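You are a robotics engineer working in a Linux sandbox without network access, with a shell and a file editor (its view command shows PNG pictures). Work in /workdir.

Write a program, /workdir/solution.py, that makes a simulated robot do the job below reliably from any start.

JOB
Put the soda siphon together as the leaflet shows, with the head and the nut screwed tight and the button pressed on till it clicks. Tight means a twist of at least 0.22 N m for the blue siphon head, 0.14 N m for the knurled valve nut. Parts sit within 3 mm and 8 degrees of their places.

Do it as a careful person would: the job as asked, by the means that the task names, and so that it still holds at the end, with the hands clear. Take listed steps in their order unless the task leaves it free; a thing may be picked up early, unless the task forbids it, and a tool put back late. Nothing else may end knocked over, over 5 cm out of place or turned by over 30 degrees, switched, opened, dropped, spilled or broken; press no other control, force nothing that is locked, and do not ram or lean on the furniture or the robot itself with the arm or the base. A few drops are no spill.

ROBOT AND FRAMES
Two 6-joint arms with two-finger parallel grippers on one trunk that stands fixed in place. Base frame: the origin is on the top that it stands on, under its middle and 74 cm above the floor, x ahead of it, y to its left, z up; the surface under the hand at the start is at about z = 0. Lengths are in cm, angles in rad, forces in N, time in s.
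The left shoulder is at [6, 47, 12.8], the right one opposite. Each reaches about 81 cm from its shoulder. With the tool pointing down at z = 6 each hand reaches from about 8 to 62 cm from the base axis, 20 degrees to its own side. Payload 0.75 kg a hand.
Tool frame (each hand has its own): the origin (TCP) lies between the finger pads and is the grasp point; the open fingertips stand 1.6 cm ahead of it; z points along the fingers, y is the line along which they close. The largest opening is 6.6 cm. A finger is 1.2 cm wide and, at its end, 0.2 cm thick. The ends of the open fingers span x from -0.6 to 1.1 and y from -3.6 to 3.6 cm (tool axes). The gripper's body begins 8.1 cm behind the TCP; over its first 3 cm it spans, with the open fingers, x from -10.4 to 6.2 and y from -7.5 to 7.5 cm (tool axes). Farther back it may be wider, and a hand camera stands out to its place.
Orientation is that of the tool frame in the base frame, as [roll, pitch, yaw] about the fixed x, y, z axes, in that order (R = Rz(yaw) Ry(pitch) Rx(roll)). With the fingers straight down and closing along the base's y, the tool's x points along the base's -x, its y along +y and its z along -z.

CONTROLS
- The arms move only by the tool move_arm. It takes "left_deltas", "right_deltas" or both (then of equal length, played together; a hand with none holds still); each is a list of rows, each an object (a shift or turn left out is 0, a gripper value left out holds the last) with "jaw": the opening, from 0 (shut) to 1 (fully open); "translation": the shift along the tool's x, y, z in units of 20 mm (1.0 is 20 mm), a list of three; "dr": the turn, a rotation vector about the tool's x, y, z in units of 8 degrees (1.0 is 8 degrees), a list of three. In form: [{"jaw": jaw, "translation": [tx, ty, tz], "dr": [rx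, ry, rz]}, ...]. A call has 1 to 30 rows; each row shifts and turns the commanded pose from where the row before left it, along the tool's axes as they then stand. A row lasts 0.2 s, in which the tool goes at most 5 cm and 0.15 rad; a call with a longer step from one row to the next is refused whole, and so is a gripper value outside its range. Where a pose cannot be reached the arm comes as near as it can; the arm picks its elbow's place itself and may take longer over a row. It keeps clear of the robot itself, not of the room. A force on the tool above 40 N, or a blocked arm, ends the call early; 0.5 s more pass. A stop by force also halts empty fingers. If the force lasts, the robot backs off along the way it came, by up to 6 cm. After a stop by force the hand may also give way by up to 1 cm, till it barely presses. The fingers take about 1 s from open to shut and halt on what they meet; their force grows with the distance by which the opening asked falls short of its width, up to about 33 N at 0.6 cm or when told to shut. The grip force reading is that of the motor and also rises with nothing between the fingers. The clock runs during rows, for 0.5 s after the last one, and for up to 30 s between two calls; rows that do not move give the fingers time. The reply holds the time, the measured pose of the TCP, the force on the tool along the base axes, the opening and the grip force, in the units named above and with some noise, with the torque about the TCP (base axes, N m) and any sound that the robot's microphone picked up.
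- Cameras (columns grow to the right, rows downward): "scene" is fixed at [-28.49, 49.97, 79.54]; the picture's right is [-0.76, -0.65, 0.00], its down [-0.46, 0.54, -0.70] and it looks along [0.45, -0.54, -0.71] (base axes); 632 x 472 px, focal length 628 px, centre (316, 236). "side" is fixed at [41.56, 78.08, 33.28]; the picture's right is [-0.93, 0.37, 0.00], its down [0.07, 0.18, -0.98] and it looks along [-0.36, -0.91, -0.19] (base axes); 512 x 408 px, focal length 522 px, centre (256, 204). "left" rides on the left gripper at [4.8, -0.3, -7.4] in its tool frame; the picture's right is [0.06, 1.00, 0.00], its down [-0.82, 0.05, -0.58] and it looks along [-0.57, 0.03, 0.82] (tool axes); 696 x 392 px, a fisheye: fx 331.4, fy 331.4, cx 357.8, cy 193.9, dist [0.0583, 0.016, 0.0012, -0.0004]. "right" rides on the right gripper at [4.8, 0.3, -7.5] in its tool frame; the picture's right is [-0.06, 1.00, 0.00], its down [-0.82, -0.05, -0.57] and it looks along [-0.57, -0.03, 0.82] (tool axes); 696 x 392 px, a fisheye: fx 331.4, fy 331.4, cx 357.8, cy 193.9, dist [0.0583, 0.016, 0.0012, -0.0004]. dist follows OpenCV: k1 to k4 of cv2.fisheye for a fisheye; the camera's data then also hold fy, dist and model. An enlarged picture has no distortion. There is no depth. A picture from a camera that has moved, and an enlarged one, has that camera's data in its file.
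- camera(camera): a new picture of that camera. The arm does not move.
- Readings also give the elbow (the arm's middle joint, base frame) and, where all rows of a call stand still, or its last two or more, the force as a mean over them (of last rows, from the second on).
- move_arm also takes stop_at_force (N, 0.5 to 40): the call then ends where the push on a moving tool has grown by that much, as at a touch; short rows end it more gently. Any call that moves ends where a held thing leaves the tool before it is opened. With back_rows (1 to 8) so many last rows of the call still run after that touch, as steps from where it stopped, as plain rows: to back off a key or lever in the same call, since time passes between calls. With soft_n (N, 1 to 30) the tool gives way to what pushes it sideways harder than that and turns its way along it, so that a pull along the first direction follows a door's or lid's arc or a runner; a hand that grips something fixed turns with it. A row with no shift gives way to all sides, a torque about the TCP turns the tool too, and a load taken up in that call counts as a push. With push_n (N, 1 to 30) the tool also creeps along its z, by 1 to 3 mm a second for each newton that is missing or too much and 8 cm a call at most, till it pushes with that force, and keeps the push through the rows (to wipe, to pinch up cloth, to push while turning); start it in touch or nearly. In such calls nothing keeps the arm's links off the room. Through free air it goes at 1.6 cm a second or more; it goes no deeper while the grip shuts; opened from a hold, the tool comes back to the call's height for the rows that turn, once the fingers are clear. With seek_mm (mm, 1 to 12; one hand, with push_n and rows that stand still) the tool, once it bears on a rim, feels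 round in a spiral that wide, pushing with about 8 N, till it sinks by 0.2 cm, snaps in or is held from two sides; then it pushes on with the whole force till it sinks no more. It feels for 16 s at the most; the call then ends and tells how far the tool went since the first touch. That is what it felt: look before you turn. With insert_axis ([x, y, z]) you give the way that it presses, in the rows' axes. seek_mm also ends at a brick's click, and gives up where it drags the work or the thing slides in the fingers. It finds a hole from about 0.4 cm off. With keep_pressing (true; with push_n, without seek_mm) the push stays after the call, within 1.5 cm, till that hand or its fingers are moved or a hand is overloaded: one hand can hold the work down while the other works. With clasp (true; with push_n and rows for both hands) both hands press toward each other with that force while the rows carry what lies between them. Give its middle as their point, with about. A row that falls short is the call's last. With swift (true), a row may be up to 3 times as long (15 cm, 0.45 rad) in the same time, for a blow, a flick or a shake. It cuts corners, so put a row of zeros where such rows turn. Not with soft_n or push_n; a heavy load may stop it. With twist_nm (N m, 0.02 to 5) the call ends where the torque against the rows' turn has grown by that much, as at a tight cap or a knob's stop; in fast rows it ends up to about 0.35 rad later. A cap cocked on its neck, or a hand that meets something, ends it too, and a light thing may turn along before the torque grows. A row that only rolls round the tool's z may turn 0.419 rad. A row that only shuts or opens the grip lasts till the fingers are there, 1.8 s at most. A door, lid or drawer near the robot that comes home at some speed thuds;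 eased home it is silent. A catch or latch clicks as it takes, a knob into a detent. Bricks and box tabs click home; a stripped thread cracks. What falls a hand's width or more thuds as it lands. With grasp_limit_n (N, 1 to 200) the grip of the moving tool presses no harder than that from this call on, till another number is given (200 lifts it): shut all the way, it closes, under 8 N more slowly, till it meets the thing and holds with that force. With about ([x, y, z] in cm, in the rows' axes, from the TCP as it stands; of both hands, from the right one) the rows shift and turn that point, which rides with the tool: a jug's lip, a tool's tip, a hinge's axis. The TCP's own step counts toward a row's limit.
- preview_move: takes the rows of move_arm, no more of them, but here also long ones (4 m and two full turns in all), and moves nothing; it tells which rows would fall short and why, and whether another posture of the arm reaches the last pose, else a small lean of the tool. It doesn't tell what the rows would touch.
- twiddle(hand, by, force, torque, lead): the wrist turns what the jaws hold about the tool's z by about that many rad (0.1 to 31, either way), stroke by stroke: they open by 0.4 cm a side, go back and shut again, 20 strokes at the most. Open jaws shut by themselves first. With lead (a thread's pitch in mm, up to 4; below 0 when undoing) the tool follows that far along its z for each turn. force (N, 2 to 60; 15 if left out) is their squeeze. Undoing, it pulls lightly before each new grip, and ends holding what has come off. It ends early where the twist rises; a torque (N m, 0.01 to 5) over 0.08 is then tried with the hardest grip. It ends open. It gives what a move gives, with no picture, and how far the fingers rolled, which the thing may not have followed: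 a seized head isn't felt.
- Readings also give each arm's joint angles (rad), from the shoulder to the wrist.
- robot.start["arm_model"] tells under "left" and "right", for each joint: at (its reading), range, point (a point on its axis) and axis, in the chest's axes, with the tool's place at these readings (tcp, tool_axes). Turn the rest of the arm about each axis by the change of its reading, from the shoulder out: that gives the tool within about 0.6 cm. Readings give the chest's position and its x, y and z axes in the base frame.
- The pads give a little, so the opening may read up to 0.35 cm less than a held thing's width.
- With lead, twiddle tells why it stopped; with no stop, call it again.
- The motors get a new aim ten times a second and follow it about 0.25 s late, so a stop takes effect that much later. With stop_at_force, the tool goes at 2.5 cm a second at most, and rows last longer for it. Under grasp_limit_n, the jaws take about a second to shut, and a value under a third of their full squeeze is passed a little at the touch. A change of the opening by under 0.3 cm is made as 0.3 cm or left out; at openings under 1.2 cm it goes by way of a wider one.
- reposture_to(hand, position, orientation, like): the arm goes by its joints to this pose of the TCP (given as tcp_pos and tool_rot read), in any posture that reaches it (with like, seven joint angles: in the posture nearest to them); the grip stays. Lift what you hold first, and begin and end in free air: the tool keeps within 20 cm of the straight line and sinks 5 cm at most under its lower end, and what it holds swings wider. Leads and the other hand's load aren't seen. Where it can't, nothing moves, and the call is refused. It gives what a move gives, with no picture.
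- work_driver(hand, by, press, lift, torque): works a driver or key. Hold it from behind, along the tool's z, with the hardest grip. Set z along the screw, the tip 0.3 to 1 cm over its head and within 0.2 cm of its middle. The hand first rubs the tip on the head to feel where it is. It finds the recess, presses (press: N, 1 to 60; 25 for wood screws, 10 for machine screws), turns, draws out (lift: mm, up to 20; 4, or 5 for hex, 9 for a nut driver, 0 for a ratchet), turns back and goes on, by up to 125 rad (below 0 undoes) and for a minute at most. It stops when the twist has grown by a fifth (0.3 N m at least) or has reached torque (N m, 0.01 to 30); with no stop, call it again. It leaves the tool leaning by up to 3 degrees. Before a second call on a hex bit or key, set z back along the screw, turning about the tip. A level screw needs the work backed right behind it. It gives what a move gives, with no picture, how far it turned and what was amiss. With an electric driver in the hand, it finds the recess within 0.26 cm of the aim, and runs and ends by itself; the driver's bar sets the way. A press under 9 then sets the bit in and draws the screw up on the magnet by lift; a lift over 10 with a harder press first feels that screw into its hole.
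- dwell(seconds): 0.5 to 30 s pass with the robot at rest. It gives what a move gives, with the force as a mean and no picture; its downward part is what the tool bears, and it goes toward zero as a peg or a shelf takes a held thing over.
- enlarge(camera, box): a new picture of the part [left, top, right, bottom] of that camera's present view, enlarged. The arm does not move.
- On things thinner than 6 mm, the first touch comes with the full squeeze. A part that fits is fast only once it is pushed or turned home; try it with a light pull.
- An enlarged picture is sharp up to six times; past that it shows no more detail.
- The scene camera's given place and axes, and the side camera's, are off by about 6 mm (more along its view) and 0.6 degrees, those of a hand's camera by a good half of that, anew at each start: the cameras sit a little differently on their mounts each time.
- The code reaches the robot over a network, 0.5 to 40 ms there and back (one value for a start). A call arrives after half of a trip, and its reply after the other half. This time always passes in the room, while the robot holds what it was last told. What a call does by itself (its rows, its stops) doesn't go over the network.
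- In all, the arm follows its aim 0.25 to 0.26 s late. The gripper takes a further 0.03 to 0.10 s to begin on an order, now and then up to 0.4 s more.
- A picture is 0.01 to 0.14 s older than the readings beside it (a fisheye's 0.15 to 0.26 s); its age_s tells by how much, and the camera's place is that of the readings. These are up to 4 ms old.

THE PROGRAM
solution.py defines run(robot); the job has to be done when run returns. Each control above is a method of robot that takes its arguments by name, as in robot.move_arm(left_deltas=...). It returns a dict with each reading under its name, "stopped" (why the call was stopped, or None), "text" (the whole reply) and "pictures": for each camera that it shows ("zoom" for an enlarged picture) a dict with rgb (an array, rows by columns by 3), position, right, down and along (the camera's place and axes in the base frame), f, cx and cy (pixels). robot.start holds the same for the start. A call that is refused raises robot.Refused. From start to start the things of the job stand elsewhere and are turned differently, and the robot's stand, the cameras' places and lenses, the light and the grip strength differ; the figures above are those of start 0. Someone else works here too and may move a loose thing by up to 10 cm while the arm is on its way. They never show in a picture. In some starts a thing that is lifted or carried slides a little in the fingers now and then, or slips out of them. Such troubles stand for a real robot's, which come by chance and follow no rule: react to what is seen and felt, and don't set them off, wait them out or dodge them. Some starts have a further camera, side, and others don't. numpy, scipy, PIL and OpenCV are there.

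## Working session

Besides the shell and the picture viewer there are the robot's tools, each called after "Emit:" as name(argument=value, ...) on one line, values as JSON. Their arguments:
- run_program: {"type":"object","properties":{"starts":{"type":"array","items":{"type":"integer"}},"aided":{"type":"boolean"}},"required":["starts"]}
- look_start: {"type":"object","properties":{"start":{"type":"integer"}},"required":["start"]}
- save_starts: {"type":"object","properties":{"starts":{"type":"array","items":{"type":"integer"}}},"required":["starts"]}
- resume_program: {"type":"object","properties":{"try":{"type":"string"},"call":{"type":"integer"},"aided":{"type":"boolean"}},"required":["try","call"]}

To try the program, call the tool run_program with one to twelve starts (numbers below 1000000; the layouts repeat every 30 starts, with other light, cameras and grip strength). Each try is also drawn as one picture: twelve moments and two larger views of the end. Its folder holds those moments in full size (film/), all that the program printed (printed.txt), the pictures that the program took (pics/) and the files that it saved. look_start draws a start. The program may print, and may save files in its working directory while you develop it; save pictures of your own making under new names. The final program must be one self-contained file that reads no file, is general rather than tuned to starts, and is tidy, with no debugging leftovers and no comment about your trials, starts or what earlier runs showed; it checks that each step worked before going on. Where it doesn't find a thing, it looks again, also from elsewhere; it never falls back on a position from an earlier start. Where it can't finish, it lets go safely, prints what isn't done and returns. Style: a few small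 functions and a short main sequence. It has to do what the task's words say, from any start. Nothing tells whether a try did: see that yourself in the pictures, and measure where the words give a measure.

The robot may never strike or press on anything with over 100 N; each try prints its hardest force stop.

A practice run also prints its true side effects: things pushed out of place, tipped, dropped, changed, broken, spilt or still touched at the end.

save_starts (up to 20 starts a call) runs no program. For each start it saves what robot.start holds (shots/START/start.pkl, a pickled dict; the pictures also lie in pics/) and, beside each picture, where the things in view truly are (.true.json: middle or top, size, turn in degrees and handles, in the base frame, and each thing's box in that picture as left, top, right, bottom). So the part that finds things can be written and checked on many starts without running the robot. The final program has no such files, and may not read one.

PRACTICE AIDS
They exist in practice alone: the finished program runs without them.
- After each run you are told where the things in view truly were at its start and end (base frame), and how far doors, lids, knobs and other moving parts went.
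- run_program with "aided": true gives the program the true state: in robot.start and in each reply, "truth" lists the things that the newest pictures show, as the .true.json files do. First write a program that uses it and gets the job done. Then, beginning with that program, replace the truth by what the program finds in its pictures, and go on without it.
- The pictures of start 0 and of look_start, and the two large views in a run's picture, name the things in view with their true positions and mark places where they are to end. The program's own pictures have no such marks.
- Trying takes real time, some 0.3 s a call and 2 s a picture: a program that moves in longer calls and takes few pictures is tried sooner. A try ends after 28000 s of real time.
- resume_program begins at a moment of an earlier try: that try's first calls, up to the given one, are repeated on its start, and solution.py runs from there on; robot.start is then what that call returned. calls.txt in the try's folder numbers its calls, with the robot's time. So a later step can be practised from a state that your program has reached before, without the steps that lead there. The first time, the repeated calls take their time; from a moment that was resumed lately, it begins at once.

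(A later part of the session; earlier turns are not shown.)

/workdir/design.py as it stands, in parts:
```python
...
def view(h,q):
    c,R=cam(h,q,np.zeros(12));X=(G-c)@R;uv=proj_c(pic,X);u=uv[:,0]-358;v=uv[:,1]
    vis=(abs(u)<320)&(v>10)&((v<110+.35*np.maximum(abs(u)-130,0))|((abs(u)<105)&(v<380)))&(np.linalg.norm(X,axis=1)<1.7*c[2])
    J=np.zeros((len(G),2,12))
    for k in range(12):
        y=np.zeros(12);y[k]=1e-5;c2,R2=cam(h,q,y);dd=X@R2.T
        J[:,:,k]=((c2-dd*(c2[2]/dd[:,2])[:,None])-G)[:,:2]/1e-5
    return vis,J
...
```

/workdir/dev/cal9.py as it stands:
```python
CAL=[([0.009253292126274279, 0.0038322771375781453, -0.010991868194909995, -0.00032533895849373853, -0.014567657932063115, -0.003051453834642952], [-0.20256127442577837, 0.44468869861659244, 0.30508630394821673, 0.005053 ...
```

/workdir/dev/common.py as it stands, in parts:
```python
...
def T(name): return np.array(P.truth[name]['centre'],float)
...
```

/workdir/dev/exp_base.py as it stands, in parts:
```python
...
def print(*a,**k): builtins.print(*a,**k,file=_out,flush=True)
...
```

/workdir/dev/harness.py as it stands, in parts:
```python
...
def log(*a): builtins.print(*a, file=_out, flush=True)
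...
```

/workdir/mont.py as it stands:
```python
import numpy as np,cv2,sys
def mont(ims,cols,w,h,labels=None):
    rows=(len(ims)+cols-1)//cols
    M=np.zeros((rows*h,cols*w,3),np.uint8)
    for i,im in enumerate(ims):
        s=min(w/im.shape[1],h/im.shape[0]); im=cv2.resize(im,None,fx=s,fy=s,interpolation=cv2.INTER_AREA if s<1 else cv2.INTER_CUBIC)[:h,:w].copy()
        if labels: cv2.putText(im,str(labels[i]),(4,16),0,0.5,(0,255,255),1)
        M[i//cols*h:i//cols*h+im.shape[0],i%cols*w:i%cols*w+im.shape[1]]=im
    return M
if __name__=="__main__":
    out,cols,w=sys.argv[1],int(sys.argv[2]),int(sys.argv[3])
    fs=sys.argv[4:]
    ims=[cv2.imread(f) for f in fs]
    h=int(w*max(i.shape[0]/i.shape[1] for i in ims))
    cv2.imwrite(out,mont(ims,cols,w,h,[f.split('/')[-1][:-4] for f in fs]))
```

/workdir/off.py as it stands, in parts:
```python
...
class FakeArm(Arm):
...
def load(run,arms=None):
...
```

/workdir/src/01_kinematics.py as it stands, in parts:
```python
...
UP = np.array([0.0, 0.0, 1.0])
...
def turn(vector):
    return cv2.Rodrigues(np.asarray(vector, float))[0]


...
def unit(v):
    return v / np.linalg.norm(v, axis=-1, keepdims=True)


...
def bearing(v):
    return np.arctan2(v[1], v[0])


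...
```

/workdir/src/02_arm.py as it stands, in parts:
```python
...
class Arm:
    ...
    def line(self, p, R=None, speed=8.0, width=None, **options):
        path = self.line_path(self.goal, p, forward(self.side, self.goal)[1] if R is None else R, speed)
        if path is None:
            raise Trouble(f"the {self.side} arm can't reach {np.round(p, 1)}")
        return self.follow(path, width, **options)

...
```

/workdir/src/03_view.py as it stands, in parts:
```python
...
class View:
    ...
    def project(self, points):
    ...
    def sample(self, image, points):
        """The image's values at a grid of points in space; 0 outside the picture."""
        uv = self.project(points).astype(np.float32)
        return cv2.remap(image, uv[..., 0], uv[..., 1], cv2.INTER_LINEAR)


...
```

Emit:
resume_program(try="runs/009_start9", call=57, aided=true)

```text
start 9: the program ran to its end; ended at 134 s after 19 calls; force stops 0; side effects: none; picture: runs/010_start9/film.png
truly, at the start (base frame, cm): steel siphon bottle middle [8.9, 10.2, 8.8], turned 88.0 degrees; dip tube middle [21.0, 32.2, 9.2], turned -90.0 degrees; red neck seal middle [21.5, 18.6, 0.5], turned -153.0 degrees; brass valve pin middle [21.0, 25.8, 6.4], turned -90.0 degrees; blue siphon head middle [28.0, 9.5, 1.6], turned -85.0 degrees; knurled valve nut middle [18.6, 5.7, 0.9], turned 35.0 degrees; red thumb button middle [15.7, -4.1, 0.8], turned 11.0 degrees
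truly, at the end (base frame, cm): steel siphon bottle middle [8.9, 10.2, 8.8], turned 88.0 degrees; dip tube middle [21.0, 32.2, 9.2], turned -90.0 degrees; red neck seal middle [21.5, 18.6, 0.5], turned -153.0 degrees; brass valve pin middle [21.0, 25.8, 6.4], turned -90.0 degrees; blue siphon head middle [28.0, 9.5, 1.6], turned -85.0 degrees; knurled valve nut middle [18.6, 5.7, 0.9], turned 35.0 degrees; red thumb button middle [15.7, -4.1, 0.8], turned 11.0 degrees; leaflet middle [45.7, 11.1, 13.3], turned -88.0 degrees
.py", line 486, in run
    try: experiment(P)
         ~~~~~~~~~~^^^
  File "solution.py", line 525, in experiment
    shot(R,[28,9.5,2.4],11,[27.5,8,11],0.0,24)
    ~~~~^^^^^^^^^^^^^^^^^^^^^^^^^^^^^^^^^^^^^^
  File "solution.py", line 518, in shot
    if pre is not None: swing(a,at_height(p,pre),Rt)
                        ~~~~~^^^^^^^^^^^^^^^^^^^^^^^
  File "solution.py", line 505, in swing
    q=inverse(a.side,np.array(p,float),R,a.goal); assert within_limits(q),(p,q)
                                                         ~~~~~~~~~~~~~^^^
AssertionError: (array([27.5,  8. , 24. ]), None)
```

```bash
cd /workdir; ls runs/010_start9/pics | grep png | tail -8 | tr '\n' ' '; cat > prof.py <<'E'
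from off import *
def grid(v,o,ax,r,z0,z1,S):
    "picture rectified on the plane through the axis, facing the camera"
    o=np.array(o,float);ax=unit(np.array(ax,float));u=unit(np.cross(ax,v.c-o-ax*(z0+z1)/2))
    a,b=np.meshgrid(np.arange(-r,r,1/S),np.arange(z1,z0,-1/S));im=v.sample(v.rgb,o+a[...,None]*u+b[...,None]*ax)[...,::-1].copy()
    im=np.clip(255*(im/255.)**0.7,0,255).astype(np.uint8)
    st=0.5 if S>50 else 1
    for z in np.arange(np.ceil(z0/st)*st,z1,st):
        y=int(round((z1-z)*S));cv2.line(im,(0,y),(im.shape[1],y),(0,255,0),1) if 0 else [cv2.circle(im,(int(round((x+r)*S)),y),1,(0,255,0),-1) for x in np.arange(-np.floor(r/st)*st,r,st)];cv2.putText(im,'%g'%z,(2,y+4),0,.4,(0,255,255),1)
    cv2.line(im,(int(r*S),0),(int(r*S),10),(0,255,0),1)
    return im
def calarms(f):
    d={};exec(open(f).read(),d);arms=[FakeArm('left'),FakeArm('right')]
    for a,(o,m) in zip(arms,d['CAL']): a.offsets=np.array(o);a.mount=np.array(m)
    return arms
E
cat > t4.py <<'E'
from prof import *
arms,V,tr=load('runs/010_start9',calarms('dev/cal9.py'));Z=[v for v in V if not v.fisheye]
for v in Z: print(v.n,v.c,v.rgb.shape)
ims=[grid(Z[0],[8.9,10.2,0],UP,2.5,13.5,18.5,100),grid(Z[1],[8.9,10.2,0],UP,10,-1,19,25),grid(Z[2],[21,32.2,0],UP,2.5,13.7,18.7,100),grid(Z[3],[21,25.8,0],UP,2.5,4.2,9.2,100)]
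cv2.imwrite('v/a.jpg',mont(ims,2,500,500))
E
python3 t4.py
```

```text
078_left.png 079_right.png 085_zoom.png 086_zoom.png 091_zoom.png 094_zoom.png 095_zoom.png 9 [18.24 -8.55 16.43] (696, 696, 3)
10 [18.24 -8.55 16.43] (696, 696, 3)
14 [22.55  8.53 14.  ] (696, 696, 3)
17 [21.64  6.69  8.94] (696, 696, 3)
18 [21.64  6.69  8.94] (696, 696, 3)
```

View /workdir/v/a.jpg

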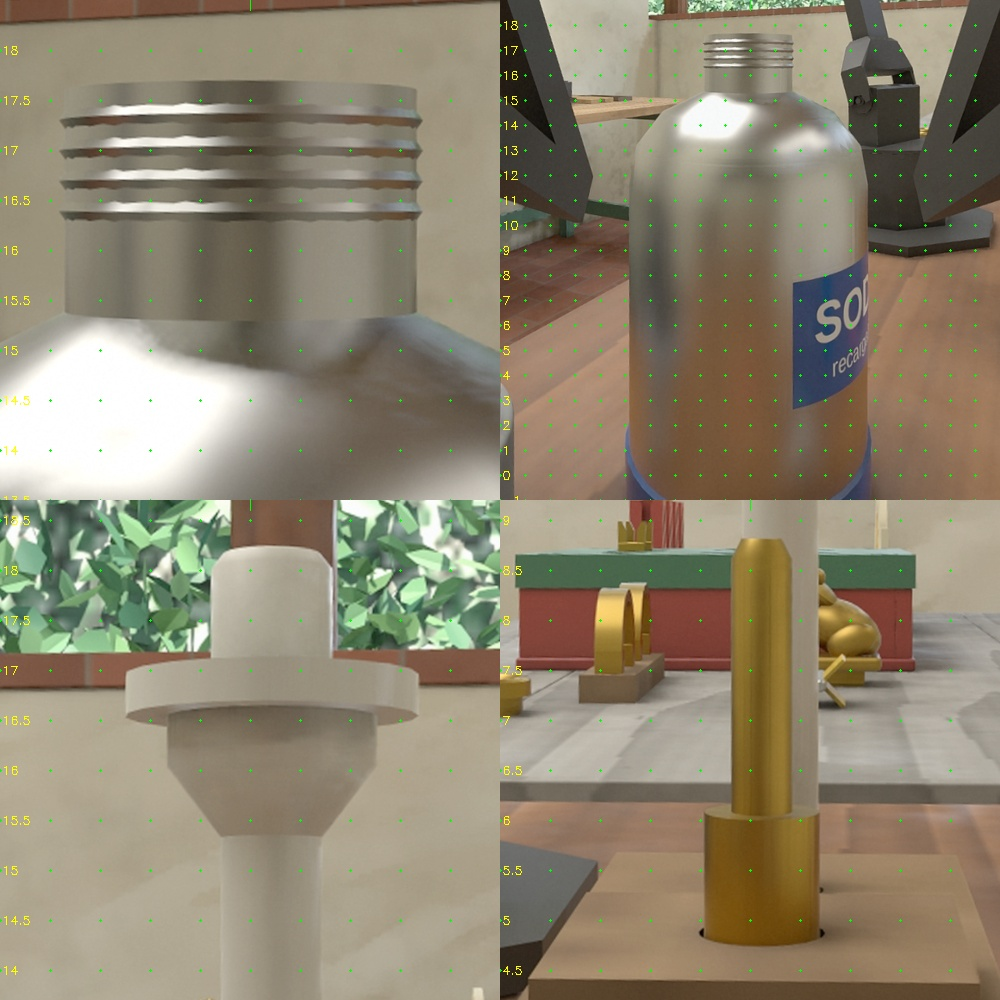

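```bash
cd /workdir; cat > src/05_shapes.py <<'E'
# ---------------------------------------------------------------- the parts' shapes, and fitting them to pictures

class Shape:
    """A round part. `outline` runs round its section as (radius, height), up the outside and down the
    inside; a third item marks a corner that shows as a line."""

    CELL = 0.02

    def __init__(self, outline):
        self.corners = np.array([c[:2] for c in outline], float)
        self.crease = np.array([len(c) > 2 for c in outline])
        self.sides = np.roll(self.corners, -1, axis=0) - self.corners
        self.normals = unit(self.sides[:, ::-1] * [1, -1])
        self.radius, self.height = self.corners.max(axis=0)
        section = np.zeros((int(self.height / self.CELL) + 5, int(self.radius / self.CELL) + 5), np.uint8)
        corners = self.corners / self.CELL + [0, 2] - [10, 0] * (self.corners[:, :1] == 0)
        cv2.fillPoly(section, [np.round(corners).astype(np.int32)], 1)
        self.section = cv2.erode(section, np.ones((5, 5))) > 0

    def holds(self, radius, height):
        rows, columns = self.section.shape
        return self.section[np.clip(height / self.CELL + 2.5, 0, rows - 1).astype(int),
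                            np.clip(radius / self.CELL + 0.5, 0, columns - 1).astype(int)]

    def edges(self, eye, spacing):
        """Points on the rims and outlines seen from `eye`, and the edges' directions there."""
        points, ways, azimuth, reach = [], [], bearing(eye), np.hypot(eye[0], eye[1]) + 1e-9
        for k, (r, z) in enumerate(self.corners):
            a = np.linspace(-np.pi, np.pi, int(2 * np.pi * np.sqrt(r) / spacing), endpoint=False)
            faces = [nr * (reach * np.cos(a) - r) + nz * (eye[2] - z) > 0 for nr, nz in self.normals[[k - 1, k]]]
            a = a[(faces[0] != faces[1]) | (faces[0] & self.crease[k])] + azimuth
            points.append(np.c_[r * np.cos(a), r * np.sin(a), np.full(len(a), z)])
            ways.append(np.c_[-np.sin(a), np.cos(a), np.zeros(len(a))])
            (nr, nz), (dr, dz) = self.normals[k], self.sides[k]
            cosine = (r - nz * (eye[2] - z) / nr) / reach if nr > 0.05 else 2
            if abs(cosine) < 1:
                n = int(min(np.hypot(dr, dz), 1.5 * np.sqrt(np.hypot(dr, dz))) / spacing)
                f = (np.arange(n)[:, None] + 0.5) / max(n, 1)
                for a in azimuth + np.arccos(cosine) * np.array([-1, 1]):
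                    way = np.array([dr * np.cos(a), dr * np.sin(a), dz])
                    points.append([r * np.cos(a), r * np.sin(a), z] + f * way)
                    ways.append(np.tile(unit(way), (n, 1)))
        return np.vstack(points), np.vstack(ways)


LINE = True
SHAPES = {
    "bottle": Shape([(0, 0), (4.8, 0, LINE), (4.8, 1.7, LINE), (4.65, 1.8), (4.65, 11.6), (4.4, 13.0), (3.6, 14.2),
                     (1.76, 15.3, LINE), (1.76, 17.5, LINE), (1.24, 17.5, LINE), (1.1, 17.3), (1.1, 15.0), (0, 15.0)]),
    "tube": Shape([(0, 0), (0.5, 0, LINE), (0.5, 14.85), (1.05, 15.6), (1.05, 16.05), (1.46, 16.05, LINE),
                   (1.46, 16.5, LINE), (0.61, 16.5), (0.61, 17.4), (0.46, 17.6), (0.33, 17.6, LINE), (0, 17.6)]),
    "seal": Shape([(0.66, 0, LINE), (1.5, 0, LINE), (1.5, 0.9, LINE), (0.66, 0.9, LINE)]),
    "head": Shape([(1.95, 0, LINE), (2.4, 0, LINE), (2.4, 2.6), (1.9, 3.5), (1.7, 5.0), (1.45, 5.45, LINE),
                   (1.03, 5.45, LINE), (1.03, 6.6, LINE), (0.72, 6.6, LINE), (0.6, 6.45), (0.6, 4.6), (0, 4.6),
                   (0, 2.8), (1.85, 2.8)]),
    "pin": Shape([(0, 0), (0.45, 0), (0.56, 0.12), (0.56, 1.95, LINE), (0.3, 1.95), (0.3, 4.5), (0.2, 4.7, LINE),
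                  (0, 4.7)]),
    "nut": Shape([(1.15, 0, LINE), (1.56, 0, LINE), (1.56, 1.5, LINE), (1.38, 1.7, LINE), (0.36, 1.7, LINE),
                  (0.36, 1.3), (1.1, 1.3)]),
    "button": Shape([(0.4, 0, LINE), (1.3, 0, LINE), (1.3, 1.3), (1.1, 1.62, LINE), (0, 1.65), (0, 1.0), (0.3, 1.0)]),
}


class Part:
    """A part's place: the middle of its underside, and the way its axis points."""

    def __init__(self, name, p, axis=UP):
        self.name, self.shape, self.p, self.axis = name, SHAPES[name], np.array(p, float), unit(np.array(axis, float))
        self.quality = 0.0

    def at(self, height):
        return self.p + height * self.axis

    @property
    def middle(self):
        return self.at(self.shape.height / 2)

    @property
    def top(self):
        return self.at(self.shape.height)

    @property
    def tilt(self):
        return np.arccos(np.clip(self.axis[2], -1, 1))

    def moved(self, R, shift):
        return Part(self.name, R @ self.p + shift, R @ self.axis)

    def holds(self, points):
        offset = points - self.p
        height = offset @ self.axis
        return self.shape.holds(np.sqrt(np.maximum(np.sum(offset ** 2, axis=-1) - height ** 2, 0)), height)

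    def edges(self, view, blockers):
        """The part's edges that the view can show: points and their directions."""
        across = unit(np.cross(self.axis, [0.3, 0.5, 0.1]))
        R = np.array([across, np.cross(self.axis, across), self.axis]).T
        points, ways = self.shape.edges((view.c - self.p) @ R, 0.07)
        points, ways = self.p + points @ R.T, ways @ R.T
        uv = view.project(points)
        shown = np.all((uv > 6) & (uv < np.array(view.rgb.shape[1::-1]) - 7), axis=1) & (points[:, 2] > -0.2)
        points, ways = points[shown], ways[shown]
        sight = points[:, None] + unit(view.c - points)[:, None] * np.geomspace(0.06, 9, 70)[:, None]
        hidden = np.any([thing.holds(sight).any(axis=1) for thing in (self, *blockers)], axis=0)
        return points[~hidden], ways[~hidden]


class Fingers:
    """The room that an arm's fingers take up, a little on the large side."""

    def __init__(self, arm):
        (self.p, self.R), self.opening = arm.pose, arm.opening

    def holds(self, points):
        x, y, z = np.moveaxis((points - self.p) @ self.R, -1, 0)
        back, out = 1.75 - z, np.abs(y) - self.opening / 2
        return (back > 0) & (out > -0.1) & (out < 0.4 + 0.45 * back) & (np.abs(x - 0.25) < 0.75 + 0.2 * back)


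def gradients(view):
    if not hasattr(view, "slopes"):
        image = cv2.GaussianBlur(np.log(view.rgb.astype(np.float32) + 25), (0, 0), 1.3)
        view.slopes = [cv2.Sobel(image, cv2.CV_32F, *d, ksize=3, scale=1 / 8) for d in ((1, 0), (0, 1))]
        view.faint = max(3.0 * np.median(np.linalg.norm(view.slopes[0], axis=-1)), 0.004)
    return view.slopes


def edge_maps(view, blur):
    """For eight directions, how clearly an edge faces that way at each pixel (half size)."""
    gx, gy = gradients(view)
    if not hasattr(view, "maps"):
        view.maps = []
        for a in np.arange(8) * np.pi / 8:
            along = np.linalg.norm(gx * np.float32(np.cos(a)) + gy * np.float32(np.sin(a)), axis=-1)
            across = np.linalg.norm(gy * np.float32(np.cos(a)) - gx * np.float32(np.sin(a)), axis=-1)
            power = np.maximum(along - 1.5 * across - 0.5 * view.faint, 0)
            view.maps.append(cv2.resize(power / (power + 2 * view.faint), None, fx=0.5, fy=0.5,
                                        interpolation=cv2.INTER_AREA))
    return np.array([cv2.GaussianBlur(m, (0, 0), blur) - cv2.GaussianBlur(m, (0, 0), 3 * blur + 2) * 0.7
                     for m in view.maps])


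def edge_motion(view, part, pivot, freedom, blockers):
    """The edges' pixels and normals, and how the pixels move with each freedom."""
    points, ways = part.edges(view, blockers)
    uv = view.project(points)
    normals = unit(view.project(points + 0.01 * ways) - uv)[:, ::-1] * [1, -1]
    moves = freedom[:, None, :3] + np.cross(freedom[:, None, 3:], points - pivot)
    return uv, normals, (view.project(points + 0.001 * moves) - uv) / 0.001


def nearest_edges(view, uv, normals, reach):
    """How far along each normal the clearest edge lies, and whether there is one."""
    steps = np.arange(-reach - 1, reach + 2)
    line = (uv[:, None] + normals[:, None] * steps[:, None]).astype(np.float32)
    gx, gy = (cv2.remap(g, line[..., 0], line[..., 1], cv2.INTER_LINEAR) for g in gradients(view))
    nx, ny = normals.T[:, :, None, None]
    power, across = np.linalg.norm(gx * nx + gy * ny, axis=-1), np.linalg.norm(gx * ny - gy * nx, axis=-1)
    before, here, after = power[:, :-2], power[:, 1:-1], power[:, 2:]
    peaks = (here >= before) & (here > after) & (here > view.faint) & (here > 1.5 * across[:, 1:-1])
    best = np.argmax(peaks * np.sqrt(here) * np.exp(-0.5 * (steps[1:-1] / (0.7 * reach)) ** 2), axis=1)
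    pick = np.arange(len(uv)), best
    bend = np.minimum(before[pick] - 2 * here[pick] + after[pick], -1e-6)
    return steps[best + 1] + np.clip((before[pick] - after[pick]) / (2 * bend), -0.5, 0.5), peaks[pick]


def loose(shift, tilt=0.0, R=np.eye(3)):
    """Freedoms for `fit`: how far a part may lie off along, and be turned about, each axis of R."""
    spread = np.r_[np.broadcast_to(shift, 3), np.broadcast_to(tilt, 3)]
    return (np.kron(np.eye(2), R.T) * spread[:, None])[spread > 0]


def fit(view, guess, freedom, blockers=(), pivot=None):
    """Moves a part within its freedoms till its edges lie on the picture's; `quality` is the share that do."""
    pivot = guess.middle if pivot is None else pivot

    def placed(x):
        motion = x @ freedom
        R = turn(motion[3:])
        return guess.moved(R, pivot - R @ pivot + motion[:3]), pivot + motion[:3]

    def polish(x):
        for reach in (8, 5, 4, 4):
            uv, normals, motion = edge_motion(view, *placed(x), freedom, blockers)
            if len(uv) < 20:
                return 0.0, 0.0, x
            miss, found = nearest_edges(view, uv, normals, reach)
            J, step = np.einsum("knc,nc->nk", motion, normals), np.zeros(len(x))
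            for _ in range(4):
                weight = 0.15 * found / (1 + ((miss - J @ step) / (0.3 * reach)) ** 2) ** 2
                step = np.linalg.solve(J.T @ (J * weight[:, None]) + np.eye(len(x)), J.T @ (weight * miss) - x)
            x = x + step
        hits = found * np.exp(-0.5 * ((miss - J @ step) / 2.2) ** 2)
        return hits.mean() - 0.006 * x @ x, hits.mean(), x

    uv, normals, motion = edge_motion(view, guess, pivot, freedom, blockers)
    if len(uv) < 20:
        return placed(np.zeros(len(freedom)))[0]
    every = slice(None, None, len(uv) // 200 + 1)
    uv, motion, facing = uv[every], motion[:, every], np.round(bearing(normals[every].T) / np.pi * 8).astype(int) % 8
    pixels = np.einsum("knc,lnc->kl", motion, motion) / len(uv)
    random = np.random.default_rng(0)
    trials = np.vstack([np.zeros(len(freedom)), 1.3 * random.standard_normal((4000, len(freedom)))])
    for blur in (3.0, 1.5, 0.8):
        maps = edge_maps(view, blur)
        at = np.round((uv + np.tensordot(trials, motion, 1) - 0.5) / 2).astype(int)
        score = maps[facing, np.clip(at[..., 1], 0, maps.shape[1] - 1), np.clip(at[..., 0], 0, maps.shape[2] - 1)]
        score = score.mean(axis=1) / maps.std() - 0.03 * np.sum(trials ** 2, axis=1)
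        best = []
        for x in trials[np.argsort(-score)[:400]]:
            if all((x - b) @ pixels @ (x - b) > 30 for b in best) and len(best) < 4 * blur + 1:
                best.append(x)
        scatter = np.linalg.cholesky(np.linalg.inv(pixels / (2 * blur) ** 2 + 2 * np.eye(len(freedom))))
        trials = np.vstack([best] + [b + random.standard_normal((3000 // len(best), len(b))) @ scatter.T for b in best])
    _, quality, x = max((polish(x) for x in best[:3]), key=lambda result: result[0])
    part = placed(x)[0]
    part.quality = quality
    return part


E
cat >> off.py <<'E'
def draw(v,parts,blockers=(),im=None,col=(0,255,0)):
    im=np.ascontiguousarray(np.clip(255*(v.rgb[...,::-1]/255.)**.8,0,255).astype(np.uint8)) if im is None else im
    for p in parts:
        pts,_=p.edges(v,[b for b in list(blockers)+list(parts) if b is not p])
        for u in v.project(pts): cv2.circle(im,(int(round(u[0]*4)),int(round(u[1]*4))),5,col,-1,cv2.LINE_AA,2)
    return im
def calarms(f):
    d={};exec(open(f).read(),d);arms=[FakeArm('left'),FakeArm('right')]
    for a,(o,m) in zip(arms,d['CAL']): a.offsets=np.array(o);a.mount=np.array(m)
    return arms
E
cat > t5.py <<'E'
from prof import *
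arms,V,tr=load('runs/009_start9',calarms('dev/cal9.py'));Z=[v for v in V if not v.fisheye]
ims=[]
for v,n,p in [(Z[0],'tube',[21,32.2,.4]),(Z[1],'bottle',[8.9,10.2,0]),(Z[2],'seal',[21.5,18.6,0]),(Z[4],'button',[15.7,-4.1,0]),(Z[5],'nut',[18.6,5.7,0])]:
    t=time.time();f=fit(v,Part(n,np.array(p)+[.2,-.2,0]),loose([.4,.4,.3]));print(n,f.p-p,f.quality,'%.2fs'%(time.time()-t));ims.append(draw(v,[f]))
for v in (Z[3],Z[6]):
  best=None
  for yaw in (0.1,np.pi+.1):
    ax=np.array([np.cos(yaw)*.97,np.sin(yaw)*.97,-.24]);g=Part('head',np.array([28,10.6,2.3])-3.3*ax,ax)
    f=fit(v,g,loose([.6,.6,.3],.12));print('head',f.p,f.axis,np.degrees(f.tilt),f.quality)
    if best is None or f.quality>best.quality: best=f
  ims.append(draw(v,[best]));ims.append(grid(v,best.p,best.axis,3.8,-.5,7.1,696/7.6))
cv2.imwrite('v/a.jpg',mont(ims,3,520,520))
E
python3 t5.py
```

```text
tube [ 0.45 -0.28 -0.14] 0.7514794925270928 0.38s
bottle [ 0.13 -0.1  -0.04] 0.7818181795463022 0.30s
seal [ 0.32 -0.3  -0.21] 0.8518692200920293 0.28s
button [-0.18 -0.09  0.05] 0.825177722415242 0.29s
nut [-0.12 -0.15  0.12] 0.5821904608468781 0.33s
head [24.67 10.61  3.19] [ 1.   -0.01 -0.08] 94.64512741496006 0.21774252925137966
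head [31.23 10.93  3.09] [-0.97  0.   -0.26] 104.95107551673257 0.6113153365931749
head [25.35 10.33  3.39] [ 0.96  0.05 -0.28] 106.12909154811472 0.2668315657734284
head [30.98 10.55  3.32] [-0.96  0.03 -0.27] 105.61253405037237 0.6549264184888116
```

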